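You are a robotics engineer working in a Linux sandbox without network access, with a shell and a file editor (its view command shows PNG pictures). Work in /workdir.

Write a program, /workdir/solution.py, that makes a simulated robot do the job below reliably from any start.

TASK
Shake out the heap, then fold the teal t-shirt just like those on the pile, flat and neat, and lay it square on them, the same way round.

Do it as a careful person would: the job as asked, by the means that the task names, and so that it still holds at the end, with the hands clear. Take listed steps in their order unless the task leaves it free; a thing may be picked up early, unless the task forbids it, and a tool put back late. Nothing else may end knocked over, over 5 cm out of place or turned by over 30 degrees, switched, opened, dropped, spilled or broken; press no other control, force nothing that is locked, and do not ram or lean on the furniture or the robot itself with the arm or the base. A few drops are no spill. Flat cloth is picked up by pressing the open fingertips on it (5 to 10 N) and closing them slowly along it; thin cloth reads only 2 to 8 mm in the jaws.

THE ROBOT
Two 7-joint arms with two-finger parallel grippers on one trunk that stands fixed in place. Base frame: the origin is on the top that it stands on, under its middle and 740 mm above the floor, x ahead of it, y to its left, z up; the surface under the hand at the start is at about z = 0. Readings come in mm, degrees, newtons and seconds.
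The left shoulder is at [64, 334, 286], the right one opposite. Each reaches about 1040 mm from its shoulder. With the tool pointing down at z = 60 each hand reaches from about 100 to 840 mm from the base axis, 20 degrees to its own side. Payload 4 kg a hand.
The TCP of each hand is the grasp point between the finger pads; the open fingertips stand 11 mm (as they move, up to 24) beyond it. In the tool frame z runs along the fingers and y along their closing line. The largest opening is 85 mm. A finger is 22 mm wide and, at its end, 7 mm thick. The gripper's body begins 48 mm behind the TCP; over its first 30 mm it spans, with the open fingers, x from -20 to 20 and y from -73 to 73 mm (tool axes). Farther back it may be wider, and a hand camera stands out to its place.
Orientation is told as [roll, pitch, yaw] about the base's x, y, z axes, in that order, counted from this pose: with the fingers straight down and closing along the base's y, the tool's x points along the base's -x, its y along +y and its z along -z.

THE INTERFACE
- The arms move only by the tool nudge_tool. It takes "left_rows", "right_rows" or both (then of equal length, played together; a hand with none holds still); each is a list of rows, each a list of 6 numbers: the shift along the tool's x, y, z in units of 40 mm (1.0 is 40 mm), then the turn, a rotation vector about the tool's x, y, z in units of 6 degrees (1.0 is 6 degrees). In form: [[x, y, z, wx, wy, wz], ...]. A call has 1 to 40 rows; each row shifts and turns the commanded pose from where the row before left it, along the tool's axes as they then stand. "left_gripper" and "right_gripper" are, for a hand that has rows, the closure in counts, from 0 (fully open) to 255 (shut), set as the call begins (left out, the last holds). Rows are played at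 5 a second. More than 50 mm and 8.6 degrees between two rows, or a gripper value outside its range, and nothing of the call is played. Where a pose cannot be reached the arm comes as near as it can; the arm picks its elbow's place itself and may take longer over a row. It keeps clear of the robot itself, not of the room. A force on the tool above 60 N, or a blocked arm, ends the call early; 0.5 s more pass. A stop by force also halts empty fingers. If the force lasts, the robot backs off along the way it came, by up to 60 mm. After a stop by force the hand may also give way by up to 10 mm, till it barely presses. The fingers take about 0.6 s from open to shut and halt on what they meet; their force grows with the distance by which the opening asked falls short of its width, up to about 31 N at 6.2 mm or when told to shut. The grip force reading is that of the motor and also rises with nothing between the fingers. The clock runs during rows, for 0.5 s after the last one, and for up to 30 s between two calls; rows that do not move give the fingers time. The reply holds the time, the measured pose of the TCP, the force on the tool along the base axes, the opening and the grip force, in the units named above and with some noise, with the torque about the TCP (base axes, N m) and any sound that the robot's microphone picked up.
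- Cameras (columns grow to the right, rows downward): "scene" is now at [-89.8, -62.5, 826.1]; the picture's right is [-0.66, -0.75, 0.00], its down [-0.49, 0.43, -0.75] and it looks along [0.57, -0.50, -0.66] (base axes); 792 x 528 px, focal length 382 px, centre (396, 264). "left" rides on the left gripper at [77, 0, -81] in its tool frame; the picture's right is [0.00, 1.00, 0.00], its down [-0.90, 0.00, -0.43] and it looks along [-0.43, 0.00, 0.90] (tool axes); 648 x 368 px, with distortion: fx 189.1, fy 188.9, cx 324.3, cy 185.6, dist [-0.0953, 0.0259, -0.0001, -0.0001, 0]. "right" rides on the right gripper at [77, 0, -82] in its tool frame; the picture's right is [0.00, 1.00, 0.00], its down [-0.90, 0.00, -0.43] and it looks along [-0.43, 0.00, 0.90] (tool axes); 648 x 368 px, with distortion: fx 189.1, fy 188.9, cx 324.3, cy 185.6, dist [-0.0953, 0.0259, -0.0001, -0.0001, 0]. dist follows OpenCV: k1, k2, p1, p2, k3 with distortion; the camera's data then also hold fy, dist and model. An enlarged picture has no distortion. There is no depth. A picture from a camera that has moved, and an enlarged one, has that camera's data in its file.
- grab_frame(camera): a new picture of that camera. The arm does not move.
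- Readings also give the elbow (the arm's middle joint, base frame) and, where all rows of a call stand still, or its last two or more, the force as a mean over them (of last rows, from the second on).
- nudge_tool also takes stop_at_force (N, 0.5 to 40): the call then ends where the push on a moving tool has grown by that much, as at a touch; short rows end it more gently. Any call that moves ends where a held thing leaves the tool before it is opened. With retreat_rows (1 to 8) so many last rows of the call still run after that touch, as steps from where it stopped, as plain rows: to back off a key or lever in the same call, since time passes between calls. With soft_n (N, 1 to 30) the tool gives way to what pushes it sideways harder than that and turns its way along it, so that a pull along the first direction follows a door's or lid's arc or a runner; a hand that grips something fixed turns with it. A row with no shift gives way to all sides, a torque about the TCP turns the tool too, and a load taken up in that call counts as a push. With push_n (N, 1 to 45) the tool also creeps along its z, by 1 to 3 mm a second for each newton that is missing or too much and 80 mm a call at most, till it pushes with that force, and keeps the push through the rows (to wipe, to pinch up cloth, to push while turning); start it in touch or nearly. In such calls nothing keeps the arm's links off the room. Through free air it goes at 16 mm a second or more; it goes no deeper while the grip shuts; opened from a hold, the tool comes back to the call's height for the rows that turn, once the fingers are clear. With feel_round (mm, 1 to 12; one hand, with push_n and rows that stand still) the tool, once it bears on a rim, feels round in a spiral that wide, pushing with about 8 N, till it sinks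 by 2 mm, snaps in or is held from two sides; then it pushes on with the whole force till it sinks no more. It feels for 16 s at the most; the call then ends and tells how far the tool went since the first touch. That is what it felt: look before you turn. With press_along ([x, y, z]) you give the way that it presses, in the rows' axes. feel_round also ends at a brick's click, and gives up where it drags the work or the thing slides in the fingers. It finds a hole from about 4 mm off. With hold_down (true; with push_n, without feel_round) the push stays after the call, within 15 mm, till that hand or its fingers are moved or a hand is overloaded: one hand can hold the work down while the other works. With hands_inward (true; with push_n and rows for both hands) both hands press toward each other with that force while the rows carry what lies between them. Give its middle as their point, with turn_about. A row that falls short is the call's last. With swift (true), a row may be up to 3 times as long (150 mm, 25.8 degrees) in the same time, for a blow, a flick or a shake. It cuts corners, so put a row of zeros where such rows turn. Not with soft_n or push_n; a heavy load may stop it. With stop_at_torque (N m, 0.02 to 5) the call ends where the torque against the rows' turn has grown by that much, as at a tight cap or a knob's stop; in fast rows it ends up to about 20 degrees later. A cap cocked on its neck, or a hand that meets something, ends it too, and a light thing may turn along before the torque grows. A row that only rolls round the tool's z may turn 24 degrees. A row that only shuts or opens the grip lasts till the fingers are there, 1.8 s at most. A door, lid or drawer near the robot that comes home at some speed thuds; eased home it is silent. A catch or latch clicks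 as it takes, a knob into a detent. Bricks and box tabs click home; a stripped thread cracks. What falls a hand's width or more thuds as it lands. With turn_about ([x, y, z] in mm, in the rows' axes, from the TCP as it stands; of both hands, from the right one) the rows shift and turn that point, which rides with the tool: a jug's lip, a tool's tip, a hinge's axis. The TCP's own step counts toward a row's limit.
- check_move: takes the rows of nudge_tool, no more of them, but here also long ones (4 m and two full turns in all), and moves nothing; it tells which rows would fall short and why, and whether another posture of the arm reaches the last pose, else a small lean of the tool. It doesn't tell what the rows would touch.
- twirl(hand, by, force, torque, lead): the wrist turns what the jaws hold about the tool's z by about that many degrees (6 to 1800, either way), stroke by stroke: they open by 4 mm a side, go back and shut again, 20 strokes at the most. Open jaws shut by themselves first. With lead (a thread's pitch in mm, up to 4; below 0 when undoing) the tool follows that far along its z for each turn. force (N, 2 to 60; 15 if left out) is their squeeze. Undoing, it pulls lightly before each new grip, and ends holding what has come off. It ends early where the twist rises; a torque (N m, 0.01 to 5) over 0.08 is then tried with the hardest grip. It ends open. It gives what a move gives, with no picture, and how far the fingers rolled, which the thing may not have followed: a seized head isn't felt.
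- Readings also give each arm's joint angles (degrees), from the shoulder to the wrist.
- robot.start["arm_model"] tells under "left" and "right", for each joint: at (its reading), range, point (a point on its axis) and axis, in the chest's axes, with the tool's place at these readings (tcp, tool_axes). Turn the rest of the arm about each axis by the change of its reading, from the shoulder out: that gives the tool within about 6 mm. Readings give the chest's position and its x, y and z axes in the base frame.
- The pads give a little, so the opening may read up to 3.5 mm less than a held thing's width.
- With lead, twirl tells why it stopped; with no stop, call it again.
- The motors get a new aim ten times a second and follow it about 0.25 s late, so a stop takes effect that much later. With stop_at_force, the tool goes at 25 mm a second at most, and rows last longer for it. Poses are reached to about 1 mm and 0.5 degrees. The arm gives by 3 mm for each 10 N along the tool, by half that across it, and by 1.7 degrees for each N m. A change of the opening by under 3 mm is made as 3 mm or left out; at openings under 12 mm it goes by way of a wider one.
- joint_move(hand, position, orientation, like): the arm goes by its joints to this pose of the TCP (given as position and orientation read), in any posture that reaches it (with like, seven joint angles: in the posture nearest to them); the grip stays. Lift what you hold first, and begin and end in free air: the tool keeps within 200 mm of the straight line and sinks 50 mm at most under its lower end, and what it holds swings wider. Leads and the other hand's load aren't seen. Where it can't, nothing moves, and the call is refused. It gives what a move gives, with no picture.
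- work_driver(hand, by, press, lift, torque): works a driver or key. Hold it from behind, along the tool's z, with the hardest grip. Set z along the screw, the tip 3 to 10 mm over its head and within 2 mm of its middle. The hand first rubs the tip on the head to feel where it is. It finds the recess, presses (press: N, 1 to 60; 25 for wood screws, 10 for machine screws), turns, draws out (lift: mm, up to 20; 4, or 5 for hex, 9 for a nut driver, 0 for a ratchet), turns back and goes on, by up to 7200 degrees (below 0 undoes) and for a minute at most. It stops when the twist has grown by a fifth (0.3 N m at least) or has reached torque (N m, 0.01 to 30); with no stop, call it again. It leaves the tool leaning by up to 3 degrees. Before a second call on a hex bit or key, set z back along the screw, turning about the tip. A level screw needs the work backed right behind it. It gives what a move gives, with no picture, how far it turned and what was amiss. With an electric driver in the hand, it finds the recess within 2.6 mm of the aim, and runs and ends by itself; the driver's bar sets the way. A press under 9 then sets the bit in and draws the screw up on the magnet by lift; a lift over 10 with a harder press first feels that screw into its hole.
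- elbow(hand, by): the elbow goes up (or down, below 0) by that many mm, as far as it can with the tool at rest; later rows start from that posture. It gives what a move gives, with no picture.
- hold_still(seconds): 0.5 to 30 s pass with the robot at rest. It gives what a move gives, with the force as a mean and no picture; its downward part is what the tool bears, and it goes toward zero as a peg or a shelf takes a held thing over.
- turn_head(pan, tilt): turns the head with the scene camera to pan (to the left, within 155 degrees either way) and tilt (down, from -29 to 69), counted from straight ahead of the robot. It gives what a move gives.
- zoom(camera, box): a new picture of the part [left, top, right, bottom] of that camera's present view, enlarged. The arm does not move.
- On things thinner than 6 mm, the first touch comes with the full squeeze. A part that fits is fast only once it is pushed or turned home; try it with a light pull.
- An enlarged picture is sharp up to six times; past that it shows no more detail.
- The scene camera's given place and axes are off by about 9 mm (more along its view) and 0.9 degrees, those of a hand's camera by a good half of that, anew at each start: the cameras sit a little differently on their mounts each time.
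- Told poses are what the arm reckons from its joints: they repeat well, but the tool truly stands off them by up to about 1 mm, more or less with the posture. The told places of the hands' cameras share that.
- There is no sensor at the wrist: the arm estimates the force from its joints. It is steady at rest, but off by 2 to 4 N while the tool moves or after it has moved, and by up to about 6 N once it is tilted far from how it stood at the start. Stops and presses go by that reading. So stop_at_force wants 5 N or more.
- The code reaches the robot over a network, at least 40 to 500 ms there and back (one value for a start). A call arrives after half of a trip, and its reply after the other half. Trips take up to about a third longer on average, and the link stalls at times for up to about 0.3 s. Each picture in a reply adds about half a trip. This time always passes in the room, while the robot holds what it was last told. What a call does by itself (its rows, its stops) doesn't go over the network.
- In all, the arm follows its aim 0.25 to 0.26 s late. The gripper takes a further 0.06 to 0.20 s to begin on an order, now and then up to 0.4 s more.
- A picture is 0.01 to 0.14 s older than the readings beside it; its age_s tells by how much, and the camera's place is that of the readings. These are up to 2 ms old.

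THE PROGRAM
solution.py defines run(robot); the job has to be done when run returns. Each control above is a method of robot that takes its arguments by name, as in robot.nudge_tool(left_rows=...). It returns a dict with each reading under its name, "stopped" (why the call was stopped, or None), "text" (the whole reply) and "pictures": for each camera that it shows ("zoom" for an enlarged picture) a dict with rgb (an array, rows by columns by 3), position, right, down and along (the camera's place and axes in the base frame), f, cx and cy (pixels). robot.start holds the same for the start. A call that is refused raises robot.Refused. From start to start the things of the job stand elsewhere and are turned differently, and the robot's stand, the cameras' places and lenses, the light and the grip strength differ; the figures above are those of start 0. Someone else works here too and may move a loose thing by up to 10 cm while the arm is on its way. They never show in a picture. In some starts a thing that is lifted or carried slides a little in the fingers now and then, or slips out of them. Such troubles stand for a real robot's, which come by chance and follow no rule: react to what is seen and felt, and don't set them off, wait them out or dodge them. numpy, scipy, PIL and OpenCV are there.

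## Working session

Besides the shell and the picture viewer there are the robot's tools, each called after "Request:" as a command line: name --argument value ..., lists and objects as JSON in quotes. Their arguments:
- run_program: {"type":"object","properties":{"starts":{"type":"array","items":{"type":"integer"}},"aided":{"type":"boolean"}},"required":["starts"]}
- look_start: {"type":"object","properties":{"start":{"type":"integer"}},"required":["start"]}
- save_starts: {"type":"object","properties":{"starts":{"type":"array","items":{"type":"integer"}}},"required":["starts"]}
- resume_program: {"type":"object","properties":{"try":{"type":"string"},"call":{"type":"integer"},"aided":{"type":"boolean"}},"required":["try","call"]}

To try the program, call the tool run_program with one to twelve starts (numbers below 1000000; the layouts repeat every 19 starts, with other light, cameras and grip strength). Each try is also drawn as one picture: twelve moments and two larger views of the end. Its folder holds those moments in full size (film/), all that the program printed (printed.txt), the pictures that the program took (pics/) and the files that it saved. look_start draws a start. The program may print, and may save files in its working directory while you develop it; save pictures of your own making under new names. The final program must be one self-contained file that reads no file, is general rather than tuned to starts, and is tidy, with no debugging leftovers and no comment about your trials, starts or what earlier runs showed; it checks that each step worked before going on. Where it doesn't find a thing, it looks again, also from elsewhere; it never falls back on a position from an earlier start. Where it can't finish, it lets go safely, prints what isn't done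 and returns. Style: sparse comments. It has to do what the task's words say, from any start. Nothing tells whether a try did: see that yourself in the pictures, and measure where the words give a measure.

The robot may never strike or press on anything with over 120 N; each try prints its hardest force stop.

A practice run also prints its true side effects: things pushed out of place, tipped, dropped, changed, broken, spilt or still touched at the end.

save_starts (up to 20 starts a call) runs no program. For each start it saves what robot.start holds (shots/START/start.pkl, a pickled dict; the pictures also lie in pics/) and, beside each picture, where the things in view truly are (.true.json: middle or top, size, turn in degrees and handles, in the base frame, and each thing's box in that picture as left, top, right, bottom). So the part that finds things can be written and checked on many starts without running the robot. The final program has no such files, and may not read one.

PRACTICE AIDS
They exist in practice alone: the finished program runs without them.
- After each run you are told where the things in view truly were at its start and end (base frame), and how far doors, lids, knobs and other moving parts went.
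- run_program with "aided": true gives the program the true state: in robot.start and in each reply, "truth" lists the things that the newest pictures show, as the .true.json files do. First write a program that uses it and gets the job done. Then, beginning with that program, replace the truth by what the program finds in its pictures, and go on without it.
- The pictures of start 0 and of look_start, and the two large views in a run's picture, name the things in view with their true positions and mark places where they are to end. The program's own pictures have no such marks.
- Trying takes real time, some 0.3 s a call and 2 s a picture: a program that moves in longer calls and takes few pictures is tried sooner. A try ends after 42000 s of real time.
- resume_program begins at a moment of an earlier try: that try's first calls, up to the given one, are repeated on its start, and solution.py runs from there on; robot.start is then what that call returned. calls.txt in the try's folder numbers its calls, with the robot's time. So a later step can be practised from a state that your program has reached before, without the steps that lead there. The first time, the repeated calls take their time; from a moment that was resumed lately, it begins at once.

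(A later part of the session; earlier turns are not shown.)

```bash
cd /workdir && wc -l src/*.py dbg.py exp.py && cat mk.sh && cat src/a_kin.py
```

```text
  199 src/a_kin.py
  372 src/b_plan.py
  208 src/c_see.py
  256 src/d_moves.py
  204 src/e_rig.py
  142 src/f_shape.py
  332 src/g_job.py
  112 dbg.py
   29 exp.py
 1854 total
#!/bin/bash
cd /workdir; rm -f /tmp/claim_* v/a.png; cat src/[a-y]_*.py dbg.py exp.py > solution.py; python3 -m py_compile solution.py; date
import contextlib
import itertools
import math

import cv2
import numpy as np
from scipy import ndimage, optimize
from scipy.spatial.transform import Rotation

HANDS = ("left", "right")
OTHER = {"left": "right", "right": "left"}
UP = np.array([0.0, 0.0, 1.0])
TOOL_DOWN = np.diag([-1.0, 1.0, -1.0])
POST = np.array([[0.0, 0.0, 0.0], [-160.0, 0.0, 760.0]])
HEAD = np.array([-160.0, 0.0, 830.0])
POST_FOOT = np.array([[-65.0, 0.0], [50.0, 0.0]])


class Failed(Exception):
    """The job cannot go on."""


class Lost(Failed):
    """What was looked for is nowhere to be seen."""


class Spoilt(Exception):
    """The shirt has to be spread out anew."""


def norm(v):
    v = np.asarray(v)
    return np.sqrt(np.einsum("...i,...i->...", v, v))


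def cross(a, b):
    return a[..., [1, 2, 0]] * b[..., [2, 0, 1]] - a[..., [2, 0, 1]] * b[..., [1, 2, 0]]


def dot(a, b):
    return (a * b).sum(-1)


def excess(value, scale):
    return (np.maximum(value, 0) / scale) ** 2


def unit(v):
    v = np.asarray(v, float)
    return v / np.maximum(norm(v), 1e-9)[..., None]


def heading(a):
    return np.stack([np.cos(a), np.sin(a)], -1)


def bearing(v):
    return np.arctan2(v[..., 1], v[..., 0])


def left_of(v):
    return np.stack([-v[..., 1], v[..., 0]], -1)


def wrap(a):
    return (a + np.pi) % (2 * np.pi) - np.pi


def at(xy, z):
    xy = np.asarray(xy, float)[..., :2]
    return np.concatenate([xy, np.broadcast_to(z, xy.shape[:-1])[..., None]], -1)


def spin(axis, a):
    a = np.asarray(a, float)
    i, j = (axis + 1) % 3, (axis + 2) % 3
    R = np.zeros(a.shape + (3, 3))
    R[..., axis, axis] = 1
    R[..., i, i] = R[..., j, j] = np.cos(a)
    R[..., j, i] = np.sin(a)
    R[..., i, j] = -R[..., j, i]
    return R


def attitude(a):
    """Tool axes from (yaw, lean about the closing line, lean across it)."""
    a = np.asarray(a, float)
    return spin(2, a[..., 0]) @ spin(1, a[..., 1]) @ spin(0, a[..., 2]) @ TOOL_DOWN


def attitude_of(R):
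    M = R @ TOOL_DOWN
    a = np.array([math.atan2(M[1, 0], M[0, 0]), -math.asin(np.clip(M[2, 0], -1, 1)), math.atan2(M[2, 1], M[2, 2])])
    return a


def rotvec(R):
    return Rotation.from_matrix(R.reshape(-1, 3, 3)).as_rotvec().reshape(R.shape[:-2] + (3,))


def rotmat(w):
    return Rotation.from_rotvec(w.reshape(-1, 3)).as_matrix().reshape(w.shape[:-1] + (3, 3))


def segment_distance(p, a, b):
    p, b = p - a, b - a
    t = np.clip(np.einsum("...i,...i->...", p, b) / np.maximum(dot(b, b), 1e-9), 0, 1)
    return norm(p - t[..., None] * b)


class Arm:
    """Kinematics of one arm; every method takes batches."""

    LINK_BALLS = [(1, 3, 0.3, 55), (1, 3, 0.55, 50), (1, 3, 0.8, 55), (1, 3, 1.0, 72),
                  (3, 5, 0.35, 50), (3, 5, 0.7, 50), (3, 5, 1.0, 66)]
    TOOL_BALLS = [(0, 0, -230, 48), (0, 0, -165, 48), (55, 0, -160, 35), (0, 0, -105, 42), (77, 25, -88, 22),
                  (77, -25, -88, 22), (0, 42, -62, 24), (0, -42, -62, 24), (0, 0, -25, 20)]
    RADII = np.array([b[3] for b in LINK_BALLS + TOOL_BALLS], np.float32)

    def __init__(self, model, chest):
        R, t, points, axes = np.eye(3), np.zeros(3), [], []
        for p, a, q in zip(np.array(model["point"]) + chest, unit(model["axis"]), np.radians(model["at"])):
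            points.append(R @ p + t)
            axes.append(R @ a)
            back = rotmat(-q * a)
            t, R = t + R @ (p - back @ p), R @ back
        self.points = np.array(points)
        self.axis = np.abs(axes).argmax(1)
        self.sign = np.sign(np.array(axes)[range(7), self.axis])
        self.tcp = R @ (np.array(model["tcp"]) + chest) + t
        self.axes = np.round(R @ np.array(model["tool_axes"]).T)
        self.low, self.high = np.radians(model["range"]).T
        self.shoulder = np.r_[self.points[0, :2], self.points[1, 2]]
        self.upper, self.fore = np.diff(self.points[[1, 3, 5], 2])
        self.hand = self.tcp[2] - self.points[5, 2]

    def forward(self, q):
        """TCP, tool axes, and the joints' places and axes."""
        steps = np.diff(np.vstack([self.points, self.tcp]), axis=0)
        cos, sin = np.cos(q)[..., None], np.sin(self.sign * q)[..., None]
        frame = [np.broadcast_to(e, q.shape[:-1] + (3,)) for e in np.eye(3)]
        p = np.broadcast_to(self.points[0], q.shape[:-1] + (3,))
        joints, axes = [], []
        for k, axis in enumerate(self.axis):
            joints.append(p)
            axes.append(frame[axis] * self.sign[k])
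            i, j, c, s = (axis + 1) % 3, (axis + 2) % 3, cos[..., k, :], sin[..., k, :]
            frame[i], frame[j] = c * frame[i] + s * frame[j], c * frame[j] - s * frame[i]
            p = p + sum(e * step for e, step in zip(frame, steps[k]) if abs(step) > 0.3)
        return p, np.stack(frame, -1) @ self.axes, np.stack(joints, -2), np.stack(axes, -2)

    def inverse(self, p, R, swivel, flip=False, rounds=3):
        """Joint angles for a pose, with the third joint at swivel, and by how much they miss it."""
        goal = p - self.hand * R[..., 2] - self.shoulder
        swivel = np.broadcast_to(swivel, goal.shape[:-1])
        aim = goal
        for _ in range(rounds):
            bend = np.arccos(np.clip((norm(aim) ** 2 - self.upper ** 2 - self.fore ** 2) / (2 * self.upper * self.fore), -1, 1))
            a, b = self.fore * np.sin(bend) * np.cos(swivel), self.fore * np.sin(bend) * np.sin(swivel)
            r = np.sqrt(np.maximum(aim[..., 0] ** 2 + aim[..., 1] ** 2 - b * b, 0))
            lift = np.arctan2(r, aim[..., 2]) - np.arctan2(a, self.upper + self.fore * np.cos(bend))
            turn = wrap(bearing(aim) - np.arctan2(b, r))
            fore = spin(2, turn) @ spin(1, lift) @ spin(2, swivel) @ spin(1, bend)
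            M = np.swapaxes(fore, -1, -2) @ R @ self.axes.T
            side = np.where((M[..., 0, 2] < 0) != flip, -1.0, 1.0)
            q = np.stack([turn, lift, swivel, bend, np.arctan2(side * M[..., 1, 2], side * M[..., 0, 2]),
                          side * np.arccos(np.clip(M[..., 2, 2], -1, 1)),
                          np.arctan2(side * M[..., 2, 1], -side * M[..., 2, 0])], -1) * self.sign
            miss = p - self.forward(q)[0]
            aim = aim + miss
        return q, norm(miss)

    def follow(self, q, p, R):
        """The joints' way along poses (..., n, 3): the robot takes the least joint motion."""
        way = []
        for k in range(p.shape[-2]):
            here, frame, joints, axes = self.forward(q)
            turn = 0.5 * cross(np.swapaxes(frame, -1, -2), np.swapaxes(R[..., k, :, :], -1, -2)).sum(-2)
            e = np.concatenate([(p[..., k, :] - here) / 400, turn], -1)
            J = np.concatenate([cross(axes, here[..., None, :] - joints) / 400, axes], -1)
            step = J @ np.linalg.solve(np.swapaxes(J, -1, -2) @ J + 5e-4 * np.eye(6), e[..., None])
            q = q + np.clip(step[..., 0], -0.5, 0.5)
            way.append(q)
        way = np.stack(way, -2)
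        return way, norm(self.forward(way)[0] - p)

    def balls(self, q):
        p, R, joints, _ = self.forward(q)
        links = [joints[..., a, :] * (1 - t) + joints[..., b, :] * t for a, b, t, _ in self.LINK_BALLS]
        tool = p[..., None, :] + np.array(self.TOOL_BALLS, float)[:, :3] @ np.swapaxes(R, -1, -2)
        return np.concatenate([np.stack(links, -2), tool], -2).astype(np.float32)

    def slack(self, q):
        return np.degrees(np.minimum(q - self.low, self.high - q).min(-1))


def gap_between(a, b, radii_a=Arm.RADII, radii_b=Arm.RADII):
    square = dot(a, a)[..., :, None] + dot(b, b)[..., None, :] - 2 * a @ np.swapaxes(b, -1, -2)
    return (np.sqrt(np.abs(square)) - radii_a[:, None] - radii_b).min((-1, -2))
```

```bash
cd /workdir && cat src/b_plan.py
```

```text
class Frame:
    """A place and a direction u on the table (or a batch of them); v runs to the left of u."""

    def __init__(self, origin, angle):
        self.origin, self.angle = np.asarray(origin, float), np.asarray(angle, float)

    def __getitem__(self, i):
        return Frame(self.origin[i], self.angle[i])

    def world(self, u, v):
        d = heading(self.angle)
        return self.origin + np.asarray(u)[..., None] * d + np.asarray(v)[..., None] * left_of(d)

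    def local(self, xy):
        d, offset = heading(self.angle), xy[..., :2] - self.origin
        return np.stack([dot(offset, d), dot(offset, left_of(d))], -1)

    def moved(self, u=0.0, v=0.0, turn=0.0):
        return Frame(self.world(u, v), self.angle + turn)

    def key(self, u, v, z, *how):
        """A key that holds an edge which runs along v."""
        return Key(at(self.world(u, v), z), self.angle + np.pi / 2, *how)


class Stack(Frame):
    """A folded shirt or a pile: the origin is the middle of the collar end, u points away from the fold."""

    def __init__(self, origin, angle, length, width, height):
        super().__init__(origin, angle)
        self.length, self.width, self.height = length, width, height
        self.middle, self.fold = self.world(-length / 2, 0), self.moved(-length)

    def distance(self, xy):
        d = np.abs(self.local(xy) + (self.length / 2, 0)) - (self.length / 2, self.width / 2)
        return norm(np.maximum(d, 0)) + np.minimum(d.max(-1), 0)


class Room:
    """The table top, the walls along it and the pile on it."""

    def __init__(self, middle, axes, half, walls):
        self.middle, self.axes, self.half, self.walls = middle, axes, half, walls
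        self.pile = None

    def inside(self, xy):
        return (self.half - np.abs((xy[..., :2] - self.middle) @ self.axes.T)).min(-1)

    def from_wall(self, xy):
        d = np.full(xy.shape[:-1], 1e3)
        for normal, offset in self.walls:
            d = np.minimum(d, offset - xy[..., :2] @ normal)
        return d

    def from_pile(self, xy):
        return np.full(xy.shape[:-1], 1e3) if self.pile is None else self.pile.distance(xy)


FINGER_TIP = 24.0
FINGER_HALF = 11.0
HAND_CAMERA, FREE_VIEW = np.array([77.0, 0.0, -81.0]), np.array([-0.14, 0.0, 0.99])
JOINT_WEIGHTS = np.array([1.5, 1.5, 1.0, 1.0, 0.6, 0.6, 0.5])
TUCKED = np.radians([[0, 0, 135, 0, 50], [0, 0, 132, 0, 55], [0, 0, 30, 90, 100], [0, 0, 30, -90, 100]])
WALL_MARGINS = np.array([12, 20, 28, 35, 28, 20] + [15] * 10)
SHY_RADII = Arm.RADII + np.float32([16, 12, 6] + [0] * 13)
PINCH, SET_DOWN, LOOSE, FREE = (12, 35, 9), (20, 50, 30), (45, 85, 60), (150, 85, 60)


def finger_offset(R):
    """From the TCP to where the shut fingertips touch, which is near their lowest corner."""
    tilt = R[..., 2, :1]
    return FINGER_TIP * R[..., 2] - FINGER_HALF * np.abs(tilt) * UP - 8 * np.clip(tilt / 0.3, -1, 1) * R[..., 0] * (1, 1, 0)


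class Key:
    """A point of the fingertips' way, with the heading of the edge that they hold.

    play bounds the hand's turn, lean and roll there in degrees; without it the hand goes over from the keys around.
    With a twist, the lean is counted from the lean of the pinch plus that many degrees.
    """

    def __init__(self, tip, yaw, play=None, speed=230.0, twist=np.nan):
        self.tip, self.yaw, self.play, self.speed, self.twist = np.asarray(tip, float), yaw, play, speed, twist


class Stroke:
    """Fingertip points with their attitudes, the lean of the pinch, and the joints' way through them."""

    def __init__(self, keys, angles, lean, way, cost, fault):
        self.keys, self.angles, self.lean, self.way, self.cost, self.fault = keys, angles, lean, way, cost, fault
        self.tips = np.array([k.tip for k in keys])


def steps(counts):
    """Weights of the keys along a way with counts[i] even steps from key i to key i + 1."""
    s = np.concatenate([[0.0]] + [i + np.arange(1, n + 1) / n for i, n in enumerate(counts)])
    return np.maximum(1 - np.abs(s[:, None] - np.arange(len(counts) + 1)), 0)


def knot_weights(keys):
    """Share of each key with play in the attitude at every key, and those plays."""
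    knots = [i for i, k in enumerate(keys) if k.play is not None]
    weights = np.array([np.interp(range(len(keys)), knots, e) for e in np.eye(len(knots))]).T
    return weights, np.radians([keys[i].play for i in knots]), knots


class Search:
    """A population of attitudes for one hand's keys."""

    SIZE, ELITE = 120, 10

    def __init__(self, planner, hand, keys, counts, partner, begin):
        self.planner, self.hand, self.keys, self.begin = planner, hand, keys, begin
        self.tips, self.yaws = np.array([k.tip for k in keys]), np.unwrap([k.yaw for k in keys])
        self.steps = steps(counts)
        self.blend, self.play, knots = knot_weights(keys)
        self.best, rng = None, planner.rng
        guess = planner.easy_lean(hand, self.tips[knots], self.yaws[knots], partner if partner is None else partner[knots])
        self.twists = np.radians([keys[i].twist for i in knots])
        self.tied = ~np.isnan(self.twists)
        guess[0, 1] = np.r_[guess[0, 1], (guess[:, 1] - self.twists)[self.tied]].mean()
        guess[self.tied, 1] = 0
        spread = rng.uniform(0.05, 0.6, (self.SIZE, 1, 1))
        self.x = np.clip(guess / np.maximum(self.play, 1e-6), -1, 1) + spread * rng.normal(size=(self.SIZE,) + self.play.shape)
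        self.swivel, self.flips = rng.normal(0, 0.45, self.SIZE), rng.random((self.SIZE, 2)) < (0.5, 0.12)
        self.noise = 0.22

    def advance(self, others):
        arm, rng = self.planner.arms[self.hand], self.planner.rng
        self.x = self.x.clip(-1, 1)
        offsets = self.x * self.play
        lean = offsets[:, :1, 1].copy()
        if self.begin:
            q, first, lean[:] = self.begin
            flipped = self.flips[:, 0] = abs(wrap(first[0] - self.yaws[0])) > np.pi / 2
            offsets[:, 0] = wrap(first[0] - self.yaws[0] - np.pi * flipped), *first[1:] * (-1 if flipped else 1)
        offsets[:, self.tied, 1] += lean + self.twists[self.tied]
        sign = np.where(self.flips[:, :1], -1.0, 1.0)
        angles = self.blend @ offsets
        angles = np.stack([angles[..., 0] + self.yaws + np.pi * self.flips[:, :1], sign * angles[..., 1], sign * angles[..., 2]], -1)
        R = attitude(self.steps @ angles)
        p = self.steps @ self.tips - finger_offset(R)
        q, short = (np.tile(q, (self.SIZE, 1)), np.zeros(self.SIZE)) if self.begin else arm.inverse(p[:, 0], R[:, 0], self.swivel, self.flips[:, 1])
        way, miss = arm.follow(q, p, R)
        fault, tight = self.planner.judge(self.hand, way, miss, others)
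        fault[:, 0] = 0 if self.begin else fault[:, 0] + np.maximum(short - 2, 0) / 4
        local = 6 * fault + 2 * (fault > 0) + tight + 0.2 * way[..., 2] ** 2 + 0.08 * way[..., 4] ** 2
        own = (self.x ** 2 * np.sqrt(self.play)).sum(-1) * 0.4
        cost = 0.5 * (local.max(-1) + local.mean(-1)) + own.mean(-1) + 0.05 * np.abs(np.diff(offsets, axis=1)).sum((-1, -2))
        order = np.argsort(cost)
        i = order[0]
        self.best = Stroke(self.keys, angles[i], lean[i, 0], way[i], cost[i], fault[i].max())
        self.balls = arm.balls(way[i])
        share = self.steps @ self.blend
        near = local @ (share / share.sum(0)) + own + 0.1 * cost[:, None]
        pick = rng.choice(order[:self.ELITE], self.SIZE)
        pick[0] = i
        mixed = np.argsort(near, 0)[rng.integers(0, self.ELITE, near.shape), np.arange(near.shape[1])]
        parents = np.where(np.arange(self.SIZE)[:, None] % 2, mixed, pick[:, None])
        noise = self.noise * rng.uniform(0.2, 1.6, self.SIZE) * (np.arange(self.SIZE) > 0)
        self.x = self.x[parents, np.arange(near.shape[1])] + noise[:, None, None] * rng.normal(size=self.x.shape)
        self.swivel = self.swivel[pick] + noise * rng.normal(size=self.SIZE)
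        self.flips = self.flips[pick] ^ (rng.random(self.flips.shape) < noise[:, None] * (0.8, 0.2))
        self.noise *= 0.85


class Plan(dict):
    """The strokes of the hands that take part."""

    @property
    def cost(self):
        return sum(s.cost for s in self.values())

    @property
    def fault(self):
        return max(s.fault for s in self.values())

    def part(self, *ends):
        return Plan({h: Stroke(s.keys[slice(*ends)], s.angles[slice(*ends)], s.lean, s.way, s.cost, s.fault) for h, s in self.items()})


class Planner:
    def __init__(self, start):
        chest = np.array(start["chest position"], float)
        self.arms = {h: Arm(start["arm_model"][h], chest) for h in HANDS}
        self.room = None
        self.rng = np.random.default_rng(0)

    def from_robot(self, xy):
        """Distance on the table from the robot's three feet."""
        bases = [norm(xy[..., :2] - arm.shoulder[:2]) - 50 for arm in self.arms.values()]
        return np.min(bases + [segment_distance(xy[..., :2], *POST_FOOT) - 36], 0)

    def clearance(self, hand, balls):
        r = Arm.RADII
        free = [(segment_distance(balls, *POST) - r - 40).min(-1), (norm(balls - HEAD) - r - 140).min(-1)]
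        for h, arm in self.arms.items():
            d = balls - arm.shoulder.astype(np.float32)
            d[..., 2] = np.maximum(d[..., 2], 0)
            free.append((norm(d) - r - 62 - np.minimum(d[..., 2], 70) / 4)[..., 4 if h == hand else 0:].min(-1))
        free.append(gap_between(balls[..., 7:, :], balls[..., :3, :], r[7:], r[:3]))
        if self.room:
            floor = np.where(self.room.from_pile(balls) < r / 2, self.room.pile.height if self.room.pile else 0.0, 0.0)
            above = np.maximum(balls[..., 2] - floor, -self.room.inside(balls)) - r
            free += [above[..., :-1].min(-1), (self.room.from_wall(balls) - r - WALL_MARGINS).min(-1)]
            if self.room.pile:
                tip = balls[..., -1, :] + 0.6 * (balls[..., -1, :] - balls[..., 10, :])
                free.append(3 * np.maximum(self.room.from_pile(tip) - 40, tip[..., 2] - self.room.pile.height))
        return np.min(free, 0)

    def judge(self, hand, way, miss, others=None):
        """Fault (0 where the arm can be) and discomfort along joint ways (..., n, 7)."""
        arm = self.arms[hand]
        balls = arm.balls(way)
        slack, free = arm.slack(way), self.clearance(hand, balls)
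        if others is not None:
            gap = gap_between(balls, others, SHY_RADII, SHY_RADII)
            free = np.minimum(free, gap - np.where(np.arange(gap.shape[-1]) == 0, 13, 6))
        straight = np.degrees(np.abs(way[..., 3]))
        jump = np.degrees(np.abs(np.diff(way, axis=-2, prepend=way[..., :1, :])).max(-1))
        fault = (np.maximum(1.5 - slack, 0) + np.maximum(-free, 0) / 4 + np.maximum(miss - 15, 0) / 4
                 + np.maximum(14 - straight, 0) / 2 + np.maximum(jump - 45, 0) / 4)
        return fault, np.minimum(excess(10 - slack, 10) + excess(25 - free, 25) + excess(32 - straight, 20), 4)

    def easy_lean(self, hand, tips, yaws, partner):
        """Turn, lean and roll that bring the wrist to where the arm is at ease."""
        offset = tips[:, :2] - self.arms[hand].shoulder[:2]
        r, height = norm(offset), tips[:, 2] + 334 - self.arms[hand].shoulder[2]
        lean = np.radians(np.arange(0, 91, 5))[:, None]
        fits = np.hypot(r - 334 * np.sin(lean), height - 334 * (1 - np.cos(lean))) < 670 + 40 * np.sin(lean)
        inward = np.where(fits.any(0), np.sin(lean[fits.argmax(0), 0]), 1) - np.maximum(310 - r, 0) / 334
        shift = -inward[:, None] * unit(offset)
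        if partner is not None:
            apart = tips[:, :2] - partner[:, :2]
            shift = shift + unit(apart) * np.maximum(230 - norm(apart), 0)[:, None] / 668
        d = heading(yaws)
        return np.arcsin(np.stack([0 * r, dot(shift, d), -dot(shift, left_of(d))], -1).clip(-1, 1))

    def solve(self, goals, begin=None, still=None, rounds=5):
        """Attitudes for the keys of one or both hands. begin: their joints, attitudes and pinch leans now; still: balls to keep off."""
        tips = {h: np.array([k.tip for k in keys]) for h, keys in goals.items()}
        turns = [np.abs(np.diff(np.unwrap([k.yaw for k in keys]))) * 170 for keys in goals.values()]
        counts = np.ceil(np.max([norm(np.diff(t, axis=0)) for t in tips.values()] + turns, 0) / 60).astype(int).clip(2)
        searches = {h: Search(self, h, keys, counts, tips.get(OTHER[h]), begin and begin[h]) for h, keys in goals.items()}
        for turn in range(2 * rounds):
            for h, search in searches.items():
                other = searches.get(OTHER[h])
                search.advance(other.balls if other and other.best else still)
            plan = Plan({h: s.best for h, s in searches.items()})
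            if (turn >= rounds - 1 and plan.fault == 0) or (turn >= 2 and plan.fault > 60 / turn):
                break
        return plan

    def foresee(self, plan, joints, still):
        """The fault of a plan if it is begun at these joints."""
        ways = {}
        for h, s in plan.items():
            along = steps([8] * (len(s.keys) - 1))
            R = attitude(along @ s.angles)
            ways[h] = self.arms[h].follow(joints[h], along @ s.tips - finger_offset(R), R)
        balls = {h: self.arms[h].balls(way) for h, (way, _) in ways.items()}
        return max(self.judge(h, *ways[h], balls.get(OTHER[h], still))[0][1:].max() for h in plan)

    def strain(self, goals):
        """A quick guess at how hard batches of keys are to reach."""
        total, lines = 0.0, []
        for h, keys in goals.items():
            along = steps([2] * (len(keys) - 1))
            blend, play, _ = knot_weights(keys)
            play = np.degrees(along @ blend @ play)
            tips = along @ np.stack(np.broadcast_arrays(*[k.tip for k in keys]), -2)
            yaws = np.stack(np.broadcast_arrays(*[k.yaw for k in keys]), -1) @ along.T
            xy, shoulder = tips[..., :2], self.arms[h].shoulder[:2]
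            r, way = norm(xy - shoulder), bearing(xy - shoulder)
            give = np.hypot(play[:, 1] * np.cos(way - yaws), play[:, 2] * np.sin(way - yaws))
            post = np.stack([-0.21 * (tips[..., 2] + 300), 0 * r], -1)
            cost = (excess(np.hypot(r, tips[..., 2] + 48) - 670, 50 + 3.5 * give) + excess(310 - r, 50 + 2.5 * give)
                    + excess(140 - segment_distance(xy, post, 0 * post), 40 + give) + excess(130 - segment_distance(post, shoulder, xy), 110)
                    + excess(190 - norm(xy - self.arms[OTHER[h]].shoulder[:2]), 70) + excess(110 - self.room.from_wall(xy), 50)
                    + excess(np.degrees(np.abs(np.unwrap(way))) - 165, 25))
            total = total + cost.max(-1)
            lines.append((xy, shoulder, xy - 150 * unit(xy - shoulder)))
        if len(lines) == 2:
            apart = np.minimum(*[segment_distance(a[0], b[1], b[2]) for a, b in (lines, lines[::-1])])
            crossed = np.all([dot(left_of(a[0] - a[1]), b[0] - a[1]) * dot(left_of(a[0] - a[1]), b[1] - a[1]) < 0 for a, b in (lines, lines[::-1])], 0)
            total = total + excess(170 - np.where(crossed, -apart, apart), 110).max(-1)
        return total

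    def route(self, hand, q, goal, others, floor=150.0):
        """Postures that lead from joints q to goal through free air, or None."""
        arm, along, best = self.arms[hand], steps([12] * 3), None
        ends = arm.forward(np.stack([q, goal]))[0]
        vias = (q + np.array([[1], [2]]) / 3 * (goal - q))[None]
        for size, spread in ((1, 0.0), (60, 0.3), (200, 0.6), (80, 0.3), (80, 0.15), (80, 0.1), (80, 0.05)):
            vias = np.tile(vias, (size, 1, 1))
            spread = spread * self.rng.uniform(0.2, 1.2, (size, 1, 1))
            if size > 100:
                vias[60:] = q + self.rng.uniform((-0.1, 0.8), (0.2, 1.1), (size - 60, 2))[..., None] * (goal - q)
                vias[60:, :, 1:6], spread[60:] = self.rng.choice(TUCKED, (size - 60, 1)), spread[60:] ** 2 / 6
            noise = self.rng.normal(size=(size, 1, 7)) + 0.6 * self.rng.normal(size=(size, 2, 7))
            vias = np.clip(vias + spread * noise, arm.low + 0.1, arm.high - 0.1)
            way = along @ np.concatenate([np.tile(q, (size, 1, 1)), vias, np.tile(goal, (size, 1, 1))], 1)
            fault, tight = (c[:, 2:-1].max(-1) for c in self.judge(hand, way, 0, others))
            p = arm.forward(way)[0]
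            lowest = np.minimum(floor, np.min([e[2] + 0.7 * norm(p - e) for e in ends], 0) - 3)
            fault = fault + np.maximum(np.maximum(lowest - p[..., 2], p[..., 2] - 1200), 0).max(-1) / 4
            cost = 10 * fault + 3 * (fault > 0) + tight + 0.3 * norm(np.diff(way, axis=1)).sum(-1)
            i = cost.argmin()
            if best is None or cost[i] < best[0]:
                best = cost[i], fault[i], tight[i], way[i], p[i], vias[i:i + 1]
            _, fault, tight, way, p, vias = best
            if fault == 0 and tight < 1:
                break
        if fault > 0.5:
            return None
        stops = [0]
        for j in range(2, len(way)):
            i = stops[-1]
            bowed = np.abs(way[i:j + 1] - np.linspace(way[i], way[j], j - i + 1)).max() > 0.02
            if bowed or segment_distance(p[i:j], p[i], p[j]).max() > 70 or p[i:j, 2].min() < min(p[i, 2], p[j, 2]) - 20:
                stops.append(j - 1)
        return way[stops[1:] + [-1]]

    def postures(self, hand, p, angles):
        """Joints for a batch of tool poses, with their balls and their cost."""
        arm = self.arms[hand]
        q, miss = arm.inverse(p, attitude(angles), self.rng.normal(0, 0.3, len(p)))
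        fault, tight = self.judge(hand, q[:, None], 5 * miss[:, None])
        return q, arm.balls(q), (50 * (fault > 0) + fault + 2 * tight)[:, 0] + 0.3 * (q[:, 2] ** 2 + q[:, 4] ** 2) + excess(np.abs(q[:, 6]) - 2, 1)

    def aside(self, hand, q, others, sight=None, must=False):
        """A posture near q that keeps off the balls others and out of a sight (eye, points)."""
        n, arm = 500, self.arms[hand]
        p = at(arm.shoulder[:2] + heading(self.rng.uniform(-3, 3, n)) * self.rng.uniform(280, 480, (n, 1)), self.rng.uniform(230, 480, n))
        options, balls, cost = self.postures(hand, p, self.rng.normal(0, (9, 0.15, 0.15), (n, 3)))
        if not must and arm.forward(q)[0][2] > 90:
            options, balls, cost = np.vstack([options, q]), np.vstack([balls, arm.balls(q)[None]]), np.r_[cost, 0]
        cost = cost + 0.5 * norm((options - q) * JOINT_WEIGHTS) + 3 * excess(60 - gap_between(balls[:, None], others).min(-1), 40)
        if sight:
            cost = cost + 30 * hidden(balls, Arm.RADII + 35, *sight)
        return options[cost.argmin()]

    def viewpoint(self, hand, q, points):
        """Cost and posture for a look from above at the points with the hand's camera, and the camera's place."""
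        n, target = 700, points.mean(0)
        angles = self.rng.normal(0, (9, 0.17, 0.17), (n, 3))
        R = attitude(angles)
        ray, far = R @ FREE_VIEW, self.rng.uniform(520, 640, n)
        eye = target - far[:, None] * ray
        options, balls, cost = self.postures(hand, eye - R @ HAND_CAMERA, angles)
        fixed = fixed_balls(self.arms)
        across = (points - eye[:, None]) @ R
        cut = (np.abs(np.arctan2(-across[..., 0], across[..., 2]) - 0.14) > 0.46).mean(-1)
        covered = hidden(balls[:, :7], Arm.RADII[:7] + 20, eye, points) + hidden(fixed[:, :3], fixed[:, 3], eye, points) + cut
        cost = cost + 30 * covered + (norm(ray[:, :2]) / 0.2) ** 2 + 0.3 * norm((options - q) * JOINT_WEIGHTS)
        i = cost.argmin()
        return cost[i], options[i], eye[i]


def fixed_balls(arms):
    """Balls (x, y, z, radius) that cover the post and the arms' bases."""
    balls = [np.r_[POST[0] + t * (POST[1] - POST[0]), 32] for t in np.linspace(0, 0.8, 18)]
    balls += [np.r_[x, 0, 10, 42] for x in (-55, -15, 25, 50)]
    return np.array(balls + [np.r_[arm.shoulder[:2], z, 58] for arm in arms.values() for z in np.linspace(0, 230, 7)])


def hidden(balls, radii, eye, points):
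    """Share of the points that the balls hide from the eye."""
    d = segment_distance(balls[..., :, None, :], eye[..., None, None, :], points)
    return (d < radii[:, None]).any(-2).mean(-1)
```

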